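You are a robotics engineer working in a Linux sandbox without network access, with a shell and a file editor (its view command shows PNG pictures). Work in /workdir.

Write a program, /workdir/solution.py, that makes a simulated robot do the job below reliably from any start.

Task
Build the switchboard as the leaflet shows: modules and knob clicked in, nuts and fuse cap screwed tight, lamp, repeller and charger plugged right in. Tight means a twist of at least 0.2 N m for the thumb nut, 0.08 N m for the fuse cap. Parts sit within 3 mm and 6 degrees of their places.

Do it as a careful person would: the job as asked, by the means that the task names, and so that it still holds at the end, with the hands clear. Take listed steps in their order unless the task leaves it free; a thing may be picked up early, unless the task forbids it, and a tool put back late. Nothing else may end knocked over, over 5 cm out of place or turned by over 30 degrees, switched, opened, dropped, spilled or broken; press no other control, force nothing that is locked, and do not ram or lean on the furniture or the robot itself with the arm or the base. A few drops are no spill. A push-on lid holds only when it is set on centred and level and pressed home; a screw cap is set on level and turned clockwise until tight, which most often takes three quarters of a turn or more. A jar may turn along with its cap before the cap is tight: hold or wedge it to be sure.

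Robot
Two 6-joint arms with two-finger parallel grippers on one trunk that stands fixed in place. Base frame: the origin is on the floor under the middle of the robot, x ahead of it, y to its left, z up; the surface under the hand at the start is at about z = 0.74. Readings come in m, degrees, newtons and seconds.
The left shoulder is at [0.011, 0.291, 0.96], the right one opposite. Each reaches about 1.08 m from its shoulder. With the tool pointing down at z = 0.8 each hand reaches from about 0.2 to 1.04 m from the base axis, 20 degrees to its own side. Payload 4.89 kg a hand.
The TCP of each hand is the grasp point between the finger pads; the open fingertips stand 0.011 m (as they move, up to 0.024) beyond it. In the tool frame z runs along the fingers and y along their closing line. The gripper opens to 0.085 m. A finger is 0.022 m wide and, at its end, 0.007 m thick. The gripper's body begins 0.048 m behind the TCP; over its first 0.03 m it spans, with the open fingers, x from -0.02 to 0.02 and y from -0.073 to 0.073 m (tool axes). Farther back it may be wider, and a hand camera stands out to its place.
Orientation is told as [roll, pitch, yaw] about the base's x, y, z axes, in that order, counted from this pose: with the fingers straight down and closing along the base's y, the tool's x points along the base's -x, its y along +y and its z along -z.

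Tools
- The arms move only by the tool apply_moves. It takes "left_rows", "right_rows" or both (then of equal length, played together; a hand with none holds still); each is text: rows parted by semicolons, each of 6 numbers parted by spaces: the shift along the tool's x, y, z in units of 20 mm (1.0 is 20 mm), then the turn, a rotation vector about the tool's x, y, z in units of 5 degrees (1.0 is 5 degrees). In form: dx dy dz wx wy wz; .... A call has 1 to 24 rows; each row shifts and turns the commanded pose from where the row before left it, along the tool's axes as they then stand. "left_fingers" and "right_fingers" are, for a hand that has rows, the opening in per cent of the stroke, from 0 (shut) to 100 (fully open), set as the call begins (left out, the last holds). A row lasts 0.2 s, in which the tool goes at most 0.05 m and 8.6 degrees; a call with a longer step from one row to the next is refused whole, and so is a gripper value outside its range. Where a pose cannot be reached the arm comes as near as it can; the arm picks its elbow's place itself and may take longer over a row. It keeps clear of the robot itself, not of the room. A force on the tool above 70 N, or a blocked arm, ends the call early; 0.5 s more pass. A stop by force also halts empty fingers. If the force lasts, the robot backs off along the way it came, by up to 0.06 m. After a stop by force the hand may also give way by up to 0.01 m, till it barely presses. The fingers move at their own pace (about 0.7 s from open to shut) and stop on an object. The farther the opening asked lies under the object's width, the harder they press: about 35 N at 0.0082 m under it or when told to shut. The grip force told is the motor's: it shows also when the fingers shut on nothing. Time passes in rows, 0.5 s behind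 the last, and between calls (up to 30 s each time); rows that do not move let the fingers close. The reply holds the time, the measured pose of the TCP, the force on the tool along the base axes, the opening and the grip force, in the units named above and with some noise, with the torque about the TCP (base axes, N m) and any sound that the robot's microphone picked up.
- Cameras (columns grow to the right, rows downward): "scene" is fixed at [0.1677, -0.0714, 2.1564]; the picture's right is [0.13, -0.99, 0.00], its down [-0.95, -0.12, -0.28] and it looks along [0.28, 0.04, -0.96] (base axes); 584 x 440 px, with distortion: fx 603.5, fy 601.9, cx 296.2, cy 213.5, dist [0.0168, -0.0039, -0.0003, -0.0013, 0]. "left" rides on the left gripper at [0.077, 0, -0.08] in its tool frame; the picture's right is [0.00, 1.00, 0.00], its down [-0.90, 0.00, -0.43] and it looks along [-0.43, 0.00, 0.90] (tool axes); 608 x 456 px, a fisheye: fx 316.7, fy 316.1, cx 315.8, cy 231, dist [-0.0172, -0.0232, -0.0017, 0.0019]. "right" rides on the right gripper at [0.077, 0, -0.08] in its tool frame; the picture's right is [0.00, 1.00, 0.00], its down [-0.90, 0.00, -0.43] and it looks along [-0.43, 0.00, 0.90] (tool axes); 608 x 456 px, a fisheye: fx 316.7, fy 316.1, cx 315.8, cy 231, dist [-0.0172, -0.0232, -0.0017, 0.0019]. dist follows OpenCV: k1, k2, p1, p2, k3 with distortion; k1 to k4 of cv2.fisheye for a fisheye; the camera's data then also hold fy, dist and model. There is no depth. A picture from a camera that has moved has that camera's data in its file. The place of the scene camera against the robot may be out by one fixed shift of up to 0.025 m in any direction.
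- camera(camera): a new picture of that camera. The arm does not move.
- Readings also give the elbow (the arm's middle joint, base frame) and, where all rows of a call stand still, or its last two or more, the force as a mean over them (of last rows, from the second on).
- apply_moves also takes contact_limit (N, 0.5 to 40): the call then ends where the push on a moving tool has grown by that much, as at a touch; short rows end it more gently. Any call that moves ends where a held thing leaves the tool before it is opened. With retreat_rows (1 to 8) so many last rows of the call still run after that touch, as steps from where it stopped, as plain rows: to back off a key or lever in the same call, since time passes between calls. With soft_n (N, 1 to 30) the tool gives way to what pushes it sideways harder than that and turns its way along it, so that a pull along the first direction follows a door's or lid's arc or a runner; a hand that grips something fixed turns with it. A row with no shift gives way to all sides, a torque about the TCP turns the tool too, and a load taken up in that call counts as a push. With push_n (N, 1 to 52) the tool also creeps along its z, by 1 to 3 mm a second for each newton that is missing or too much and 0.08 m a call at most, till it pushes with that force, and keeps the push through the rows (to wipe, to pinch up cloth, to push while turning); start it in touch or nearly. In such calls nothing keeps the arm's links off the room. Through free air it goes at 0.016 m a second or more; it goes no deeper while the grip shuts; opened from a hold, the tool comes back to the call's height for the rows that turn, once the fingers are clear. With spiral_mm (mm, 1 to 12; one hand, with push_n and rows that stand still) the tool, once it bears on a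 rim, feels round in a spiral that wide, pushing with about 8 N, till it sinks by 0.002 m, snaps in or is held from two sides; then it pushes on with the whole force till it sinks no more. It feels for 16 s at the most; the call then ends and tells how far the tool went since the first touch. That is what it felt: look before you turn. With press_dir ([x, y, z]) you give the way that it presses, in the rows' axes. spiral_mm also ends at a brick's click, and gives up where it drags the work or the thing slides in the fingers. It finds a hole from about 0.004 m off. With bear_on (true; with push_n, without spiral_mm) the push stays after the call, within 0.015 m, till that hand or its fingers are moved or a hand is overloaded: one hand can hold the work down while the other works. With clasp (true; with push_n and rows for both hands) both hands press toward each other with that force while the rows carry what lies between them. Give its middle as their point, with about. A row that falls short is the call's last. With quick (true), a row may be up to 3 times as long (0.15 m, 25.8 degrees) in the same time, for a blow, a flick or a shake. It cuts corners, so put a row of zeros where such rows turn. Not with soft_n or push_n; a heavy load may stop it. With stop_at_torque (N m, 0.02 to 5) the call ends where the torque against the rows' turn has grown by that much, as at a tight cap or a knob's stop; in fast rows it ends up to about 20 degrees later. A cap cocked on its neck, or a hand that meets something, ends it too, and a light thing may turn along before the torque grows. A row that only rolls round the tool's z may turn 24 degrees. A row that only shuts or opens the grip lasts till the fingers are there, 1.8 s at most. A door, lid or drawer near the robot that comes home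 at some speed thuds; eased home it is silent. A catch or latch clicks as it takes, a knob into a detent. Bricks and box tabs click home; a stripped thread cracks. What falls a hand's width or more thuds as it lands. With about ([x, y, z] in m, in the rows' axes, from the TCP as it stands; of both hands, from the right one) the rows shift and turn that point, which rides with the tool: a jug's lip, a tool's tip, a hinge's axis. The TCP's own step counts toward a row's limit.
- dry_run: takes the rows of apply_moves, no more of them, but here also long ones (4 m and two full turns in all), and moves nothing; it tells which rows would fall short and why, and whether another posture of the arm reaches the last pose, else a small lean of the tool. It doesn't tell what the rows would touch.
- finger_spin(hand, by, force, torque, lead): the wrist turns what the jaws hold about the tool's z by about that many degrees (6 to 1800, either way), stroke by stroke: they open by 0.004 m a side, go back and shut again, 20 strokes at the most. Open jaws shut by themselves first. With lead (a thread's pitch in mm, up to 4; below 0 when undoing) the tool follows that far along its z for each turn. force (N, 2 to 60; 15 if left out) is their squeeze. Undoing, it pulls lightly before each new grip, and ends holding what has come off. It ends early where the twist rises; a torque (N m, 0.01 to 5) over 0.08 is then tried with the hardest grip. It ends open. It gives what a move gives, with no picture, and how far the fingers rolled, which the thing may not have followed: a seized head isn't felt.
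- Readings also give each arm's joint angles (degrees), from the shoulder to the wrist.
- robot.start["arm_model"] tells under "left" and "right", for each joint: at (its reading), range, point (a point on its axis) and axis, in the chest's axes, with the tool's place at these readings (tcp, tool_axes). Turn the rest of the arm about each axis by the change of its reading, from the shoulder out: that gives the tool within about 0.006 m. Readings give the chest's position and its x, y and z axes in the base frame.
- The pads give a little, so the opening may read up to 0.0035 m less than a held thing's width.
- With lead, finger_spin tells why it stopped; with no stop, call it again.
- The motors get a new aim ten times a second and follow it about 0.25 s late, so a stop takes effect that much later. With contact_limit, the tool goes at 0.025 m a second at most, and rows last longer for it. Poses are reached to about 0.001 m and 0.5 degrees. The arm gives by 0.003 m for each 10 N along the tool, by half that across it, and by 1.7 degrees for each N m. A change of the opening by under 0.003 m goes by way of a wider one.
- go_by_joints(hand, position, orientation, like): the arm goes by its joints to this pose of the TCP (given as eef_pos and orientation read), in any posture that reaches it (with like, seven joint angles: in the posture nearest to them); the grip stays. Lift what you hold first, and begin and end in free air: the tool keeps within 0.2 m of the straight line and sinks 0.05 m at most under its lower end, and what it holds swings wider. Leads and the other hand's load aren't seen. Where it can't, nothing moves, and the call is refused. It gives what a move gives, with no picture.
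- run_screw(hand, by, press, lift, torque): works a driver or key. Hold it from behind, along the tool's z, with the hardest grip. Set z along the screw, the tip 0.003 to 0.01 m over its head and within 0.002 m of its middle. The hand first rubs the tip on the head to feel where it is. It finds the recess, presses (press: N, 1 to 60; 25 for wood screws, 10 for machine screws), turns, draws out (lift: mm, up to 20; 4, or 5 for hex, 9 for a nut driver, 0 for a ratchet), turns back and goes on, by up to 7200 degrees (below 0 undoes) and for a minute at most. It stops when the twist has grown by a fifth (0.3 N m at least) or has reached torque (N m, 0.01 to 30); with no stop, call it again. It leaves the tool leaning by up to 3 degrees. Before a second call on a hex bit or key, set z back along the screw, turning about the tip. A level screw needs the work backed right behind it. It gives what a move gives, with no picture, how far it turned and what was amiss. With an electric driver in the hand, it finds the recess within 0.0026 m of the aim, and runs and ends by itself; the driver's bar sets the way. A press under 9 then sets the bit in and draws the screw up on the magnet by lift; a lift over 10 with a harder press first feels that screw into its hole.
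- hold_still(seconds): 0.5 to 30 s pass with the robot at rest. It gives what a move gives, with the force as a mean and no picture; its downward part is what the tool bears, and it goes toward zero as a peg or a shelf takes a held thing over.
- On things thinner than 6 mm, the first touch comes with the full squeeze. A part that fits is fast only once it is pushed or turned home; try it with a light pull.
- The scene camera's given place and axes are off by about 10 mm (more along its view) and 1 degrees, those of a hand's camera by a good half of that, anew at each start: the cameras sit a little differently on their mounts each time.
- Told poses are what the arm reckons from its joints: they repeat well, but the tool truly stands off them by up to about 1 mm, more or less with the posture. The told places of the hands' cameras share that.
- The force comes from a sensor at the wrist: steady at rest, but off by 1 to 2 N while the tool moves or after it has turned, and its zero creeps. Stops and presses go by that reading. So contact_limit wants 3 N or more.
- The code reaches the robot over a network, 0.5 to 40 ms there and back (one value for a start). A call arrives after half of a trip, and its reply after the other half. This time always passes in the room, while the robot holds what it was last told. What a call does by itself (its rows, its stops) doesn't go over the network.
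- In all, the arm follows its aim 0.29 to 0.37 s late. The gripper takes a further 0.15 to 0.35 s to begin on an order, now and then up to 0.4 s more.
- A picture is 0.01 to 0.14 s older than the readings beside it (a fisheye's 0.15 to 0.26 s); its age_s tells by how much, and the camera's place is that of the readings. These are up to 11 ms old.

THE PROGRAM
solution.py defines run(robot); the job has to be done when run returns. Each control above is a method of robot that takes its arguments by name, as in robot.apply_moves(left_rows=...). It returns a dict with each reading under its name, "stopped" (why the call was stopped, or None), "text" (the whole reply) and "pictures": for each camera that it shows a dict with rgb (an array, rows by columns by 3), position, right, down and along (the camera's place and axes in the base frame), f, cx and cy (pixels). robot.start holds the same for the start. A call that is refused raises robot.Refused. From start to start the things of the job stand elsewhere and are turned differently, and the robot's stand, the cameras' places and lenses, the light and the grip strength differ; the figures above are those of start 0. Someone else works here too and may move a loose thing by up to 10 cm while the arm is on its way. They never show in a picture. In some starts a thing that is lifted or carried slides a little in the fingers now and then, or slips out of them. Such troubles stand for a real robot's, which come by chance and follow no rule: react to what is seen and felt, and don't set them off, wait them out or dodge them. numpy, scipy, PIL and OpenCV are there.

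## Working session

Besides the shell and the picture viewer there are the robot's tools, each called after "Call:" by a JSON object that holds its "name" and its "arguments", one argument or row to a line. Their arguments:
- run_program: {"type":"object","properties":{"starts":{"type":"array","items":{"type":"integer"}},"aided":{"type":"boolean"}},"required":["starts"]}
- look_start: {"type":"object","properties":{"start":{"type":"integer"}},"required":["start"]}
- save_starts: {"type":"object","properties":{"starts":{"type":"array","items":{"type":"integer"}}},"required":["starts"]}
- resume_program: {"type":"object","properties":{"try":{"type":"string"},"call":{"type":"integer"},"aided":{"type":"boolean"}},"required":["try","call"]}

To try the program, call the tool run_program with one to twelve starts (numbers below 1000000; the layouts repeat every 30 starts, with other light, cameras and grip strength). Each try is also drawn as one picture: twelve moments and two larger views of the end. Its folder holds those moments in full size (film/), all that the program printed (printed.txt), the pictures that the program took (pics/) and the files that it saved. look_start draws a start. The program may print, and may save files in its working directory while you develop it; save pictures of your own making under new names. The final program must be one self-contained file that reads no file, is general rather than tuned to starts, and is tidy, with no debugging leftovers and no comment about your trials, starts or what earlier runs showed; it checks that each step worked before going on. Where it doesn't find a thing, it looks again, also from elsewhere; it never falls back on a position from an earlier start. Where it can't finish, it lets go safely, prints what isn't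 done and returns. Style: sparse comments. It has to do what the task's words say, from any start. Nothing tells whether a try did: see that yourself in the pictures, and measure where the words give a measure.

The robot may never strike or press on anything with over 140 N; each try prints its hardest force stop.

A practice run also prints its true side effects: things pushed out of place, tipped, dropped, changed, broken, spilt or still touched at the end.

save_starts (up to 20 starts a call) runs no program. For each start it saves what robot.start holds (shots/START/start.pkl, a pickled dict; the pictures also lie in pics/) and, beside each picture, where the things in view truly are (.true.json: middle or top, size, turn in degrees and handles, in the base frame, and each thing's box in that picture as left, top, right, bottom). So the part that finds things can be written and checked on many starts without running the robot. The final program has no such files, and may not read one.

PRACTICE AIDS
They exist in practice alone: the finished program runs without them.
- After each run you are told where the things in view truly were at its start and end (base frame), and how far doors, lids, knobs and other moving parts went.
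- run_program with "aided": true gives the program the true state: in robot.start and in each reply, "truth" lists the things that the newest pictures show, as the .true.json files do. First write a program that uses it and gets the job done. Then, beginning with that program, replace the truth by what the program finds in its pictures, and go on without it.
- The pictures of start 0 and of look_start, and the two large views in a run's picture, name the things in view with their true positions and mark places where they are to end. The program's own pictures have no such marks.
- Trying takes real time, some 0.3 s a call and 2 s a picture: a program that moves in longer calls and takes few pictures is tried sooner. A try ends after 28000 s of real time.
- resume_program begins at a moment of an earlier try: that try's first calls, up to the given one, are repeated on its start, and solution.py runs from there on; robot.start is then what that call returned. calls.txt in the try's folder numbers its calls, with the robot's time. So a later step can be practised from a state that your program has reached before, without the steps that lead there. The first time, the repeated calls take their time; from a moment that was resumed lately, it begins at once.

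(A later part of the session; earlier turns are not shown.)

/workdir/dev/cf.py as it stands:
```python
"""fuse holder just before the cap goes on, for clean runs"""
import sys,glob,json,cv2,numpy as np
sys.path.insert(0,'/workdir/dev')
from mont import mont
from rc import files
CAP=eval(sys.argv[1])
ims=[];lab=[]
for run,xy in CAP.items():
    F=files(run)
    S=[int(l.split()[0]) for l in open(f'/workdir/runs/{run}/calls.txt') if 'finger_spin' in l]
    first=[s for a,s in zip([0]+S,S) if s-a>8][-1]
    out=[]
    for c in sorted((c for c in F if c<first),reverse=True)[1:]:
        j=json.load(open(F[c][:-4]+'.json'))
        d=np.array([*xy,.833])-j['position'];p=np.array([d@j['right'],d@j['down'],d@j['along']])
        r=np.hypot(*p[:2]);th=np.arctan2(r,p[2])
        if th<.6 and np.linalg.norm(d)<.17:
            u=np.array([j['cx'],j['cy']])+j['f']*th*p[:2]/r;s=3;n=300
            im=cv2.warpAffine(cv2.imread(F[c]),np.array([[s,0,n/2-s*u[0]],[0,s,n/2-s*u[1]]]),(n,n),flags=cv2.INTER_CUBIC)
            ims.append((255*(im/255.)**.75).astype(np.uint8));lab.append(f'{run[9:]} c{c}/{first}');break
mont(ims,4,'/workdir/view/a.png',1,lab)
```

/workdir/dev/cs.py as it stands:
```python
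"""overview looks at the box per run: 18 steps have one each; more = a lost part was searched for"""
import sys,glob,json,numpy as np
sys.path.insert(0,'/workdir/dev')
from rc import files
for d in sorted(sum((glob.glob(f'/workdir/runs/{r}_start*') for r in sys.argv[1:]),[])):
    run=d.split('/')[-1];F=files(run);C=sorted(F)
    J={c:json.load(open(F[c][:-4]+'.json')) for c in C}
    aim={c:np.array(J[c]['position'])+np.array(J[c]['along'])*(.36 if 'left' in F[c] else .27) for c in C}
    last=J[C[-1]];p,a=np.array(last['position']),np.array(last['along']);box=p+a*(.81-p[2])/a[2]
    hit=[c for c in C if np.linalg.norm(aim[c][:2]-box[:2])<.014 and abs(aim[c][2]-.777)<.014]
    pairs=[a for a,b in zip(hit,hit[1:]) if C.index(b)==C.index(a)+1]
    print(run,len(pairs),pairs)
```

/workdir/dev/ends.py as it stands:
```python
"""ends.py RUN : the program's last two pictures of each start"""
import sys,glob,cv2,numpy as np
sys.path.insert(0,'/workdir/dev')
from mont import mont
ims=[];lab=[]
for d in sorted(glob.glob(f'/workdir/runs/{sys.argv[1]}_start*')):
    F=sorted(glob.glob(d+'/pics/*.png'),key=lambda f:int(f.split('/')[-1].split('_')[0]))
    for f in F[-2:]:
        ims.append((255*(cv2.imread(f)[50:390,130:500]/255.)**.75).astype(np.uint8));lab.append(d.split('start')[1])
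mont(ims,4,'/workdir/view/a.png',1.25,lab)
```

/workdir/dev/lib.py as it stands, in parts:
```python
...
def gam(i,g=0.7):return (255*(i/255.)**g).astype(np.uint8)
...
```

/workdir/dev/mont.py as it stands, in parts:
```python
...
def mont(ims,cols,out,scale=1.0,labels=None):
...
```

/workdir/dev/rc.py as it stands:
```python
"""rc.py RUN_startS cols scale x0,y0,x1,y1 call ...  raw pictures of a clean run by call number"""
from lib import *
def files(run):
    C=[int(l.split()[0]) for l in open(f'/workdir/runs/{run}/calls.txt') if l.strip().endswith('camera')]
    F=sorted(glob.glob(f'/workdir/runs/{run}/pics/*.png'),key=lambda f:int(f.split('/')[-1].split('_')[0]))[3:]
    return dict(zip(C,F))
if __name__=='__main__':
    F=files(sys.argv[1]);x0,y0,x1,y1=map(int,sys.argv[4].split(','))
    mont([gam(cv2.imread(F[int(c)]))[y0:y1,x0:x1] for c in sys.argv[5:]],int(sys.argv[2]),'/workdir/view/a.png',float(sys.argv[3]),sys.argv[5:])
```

```bash
cd /workdir; cmp solution.py bak/solution056.py && echo same; python dev/cs.py 057; python dev/cf.py "{'057_start601':(.625,-.115),'057_start618':(.496,.102),'057_start629':(.599,-.051)}"; cp view/a.png view/cf.png; python dev/ends.py 057; cd dev; python - <<'E'
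from rc import *
ims=[];lab=[]
for run,R in ('056_start515',((67,93),(268,293),(460,484))),('056_start530',((92,117),)):
    F=files(run)
    for a,b in R:
        for c in [c for c in sorted(F) if c>=a][1:9]:ims.append(gam(cv2.imread(F[c])[20:420,90:540]));lab.append(f'{run[-3:]} {c}')
mont(ims,8,'/workdir/view/b.png',.52,lab)
E
```

```text
same
057_start601 19 [36, 62, 88, 113, 138, 165, 191, 251, 279, 306, 335, 361, 403, 442, 467, 503, 538, 582, 609]
057_start608 19 [36, 65, 91, 117, 145, 172, 198, 225, 252, 279, 307, 336, 374, 427, 453, 481, 516, 561, 588]
057_start618 19 [36, 63, 89, 114, 140, 166, 193, 219, 245, 272, 299, 325, 362, 399, 424, 450, 485, 533, 560]
057_start629 19 [36, 63, 89, 115, 140, 200, 227, 270, 296, 322, 349, 376, 412, 448, 473, 499, 534, 577, 605]
```

View /workdir/view/a.png

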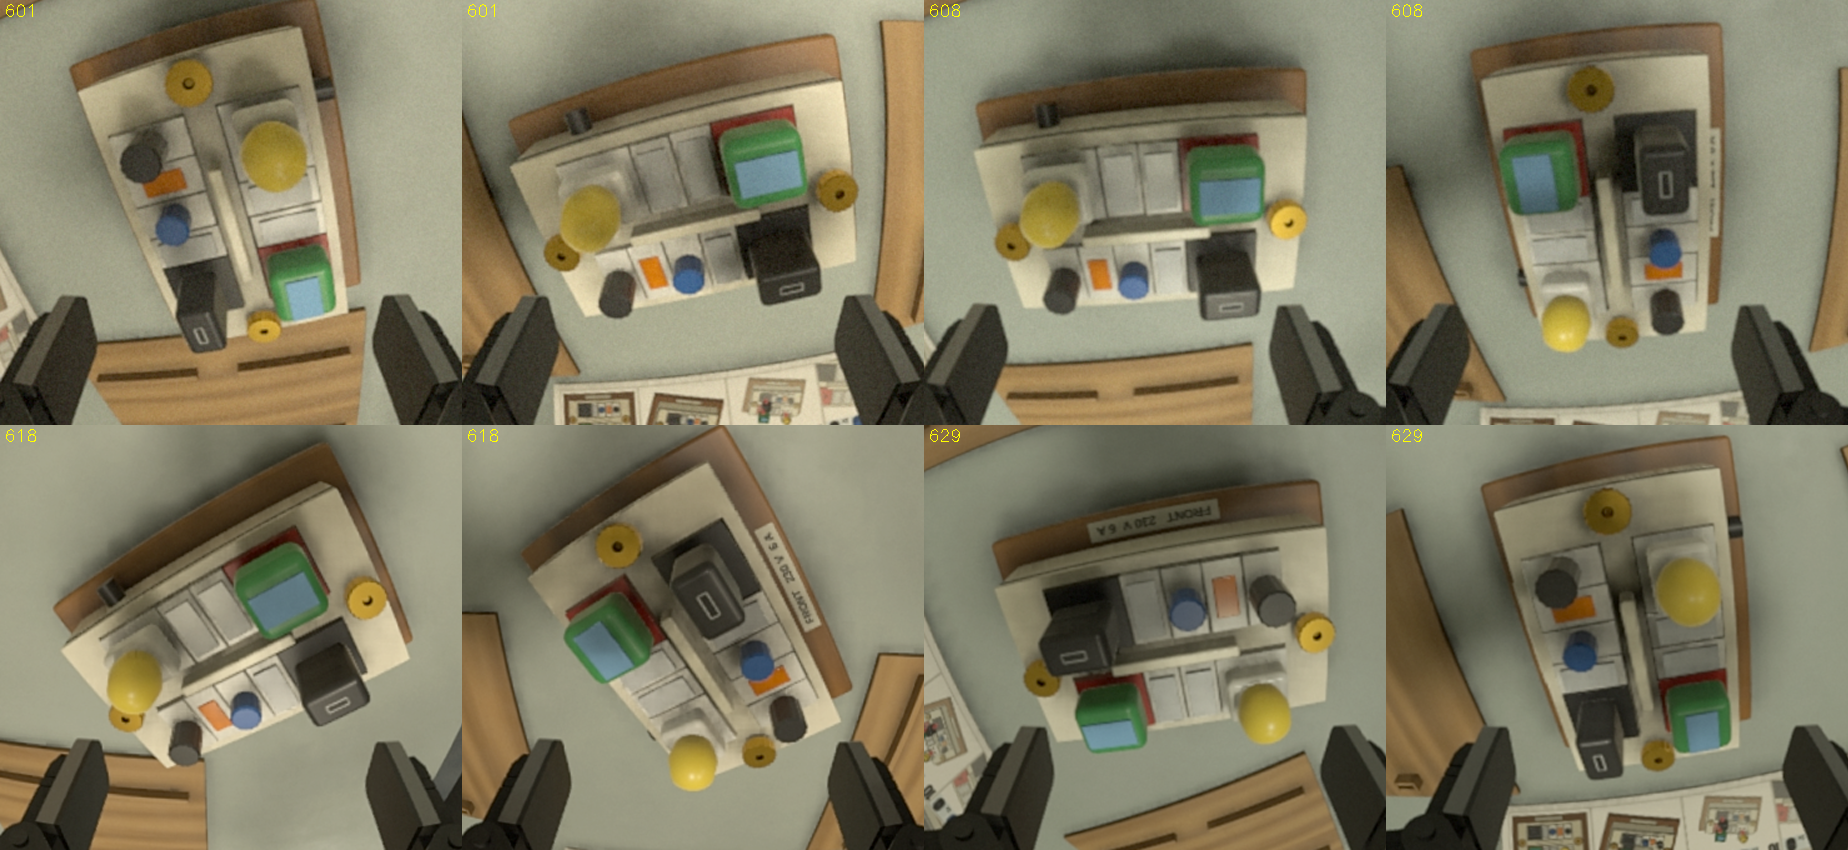

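View /workdir/view/cf.png

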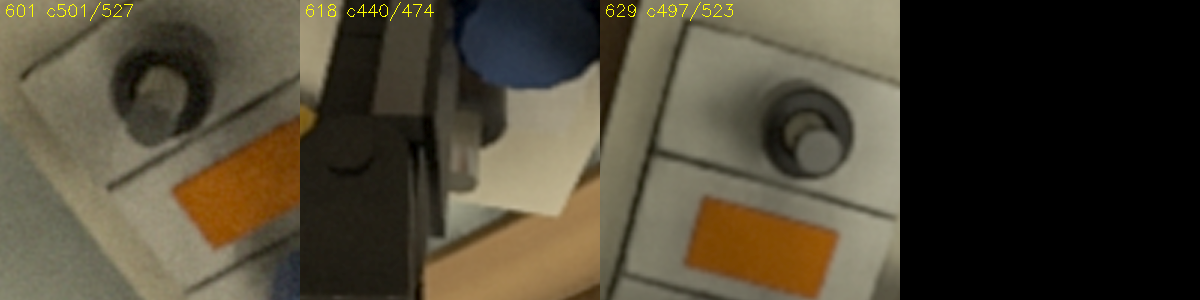

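View /workdir/view/b.png

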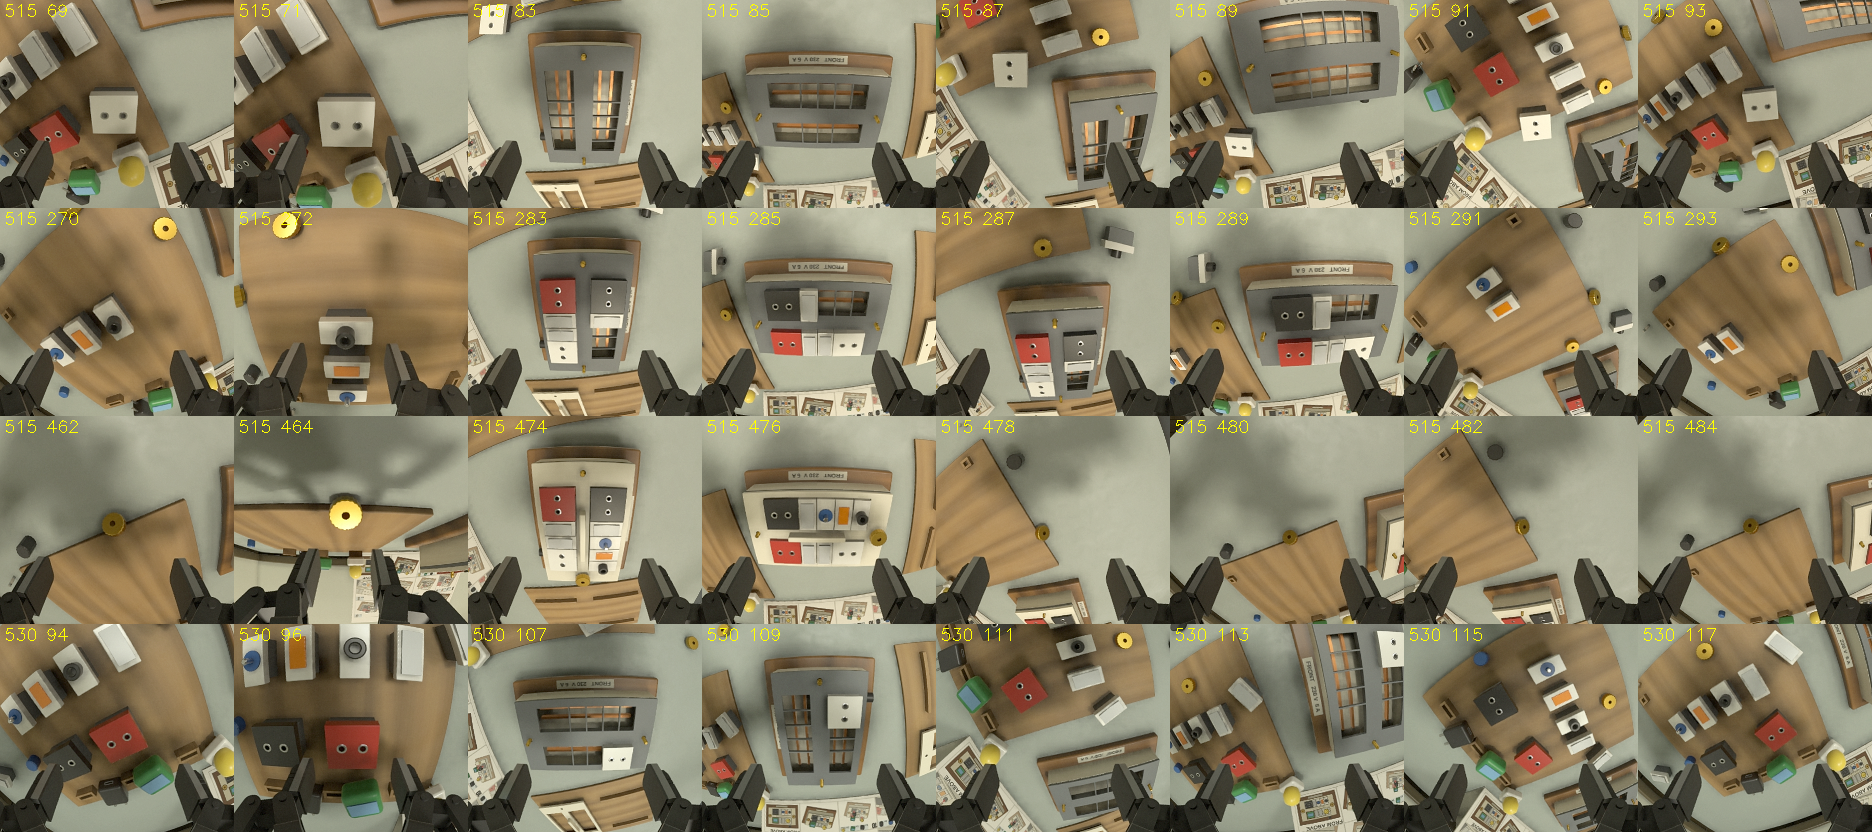

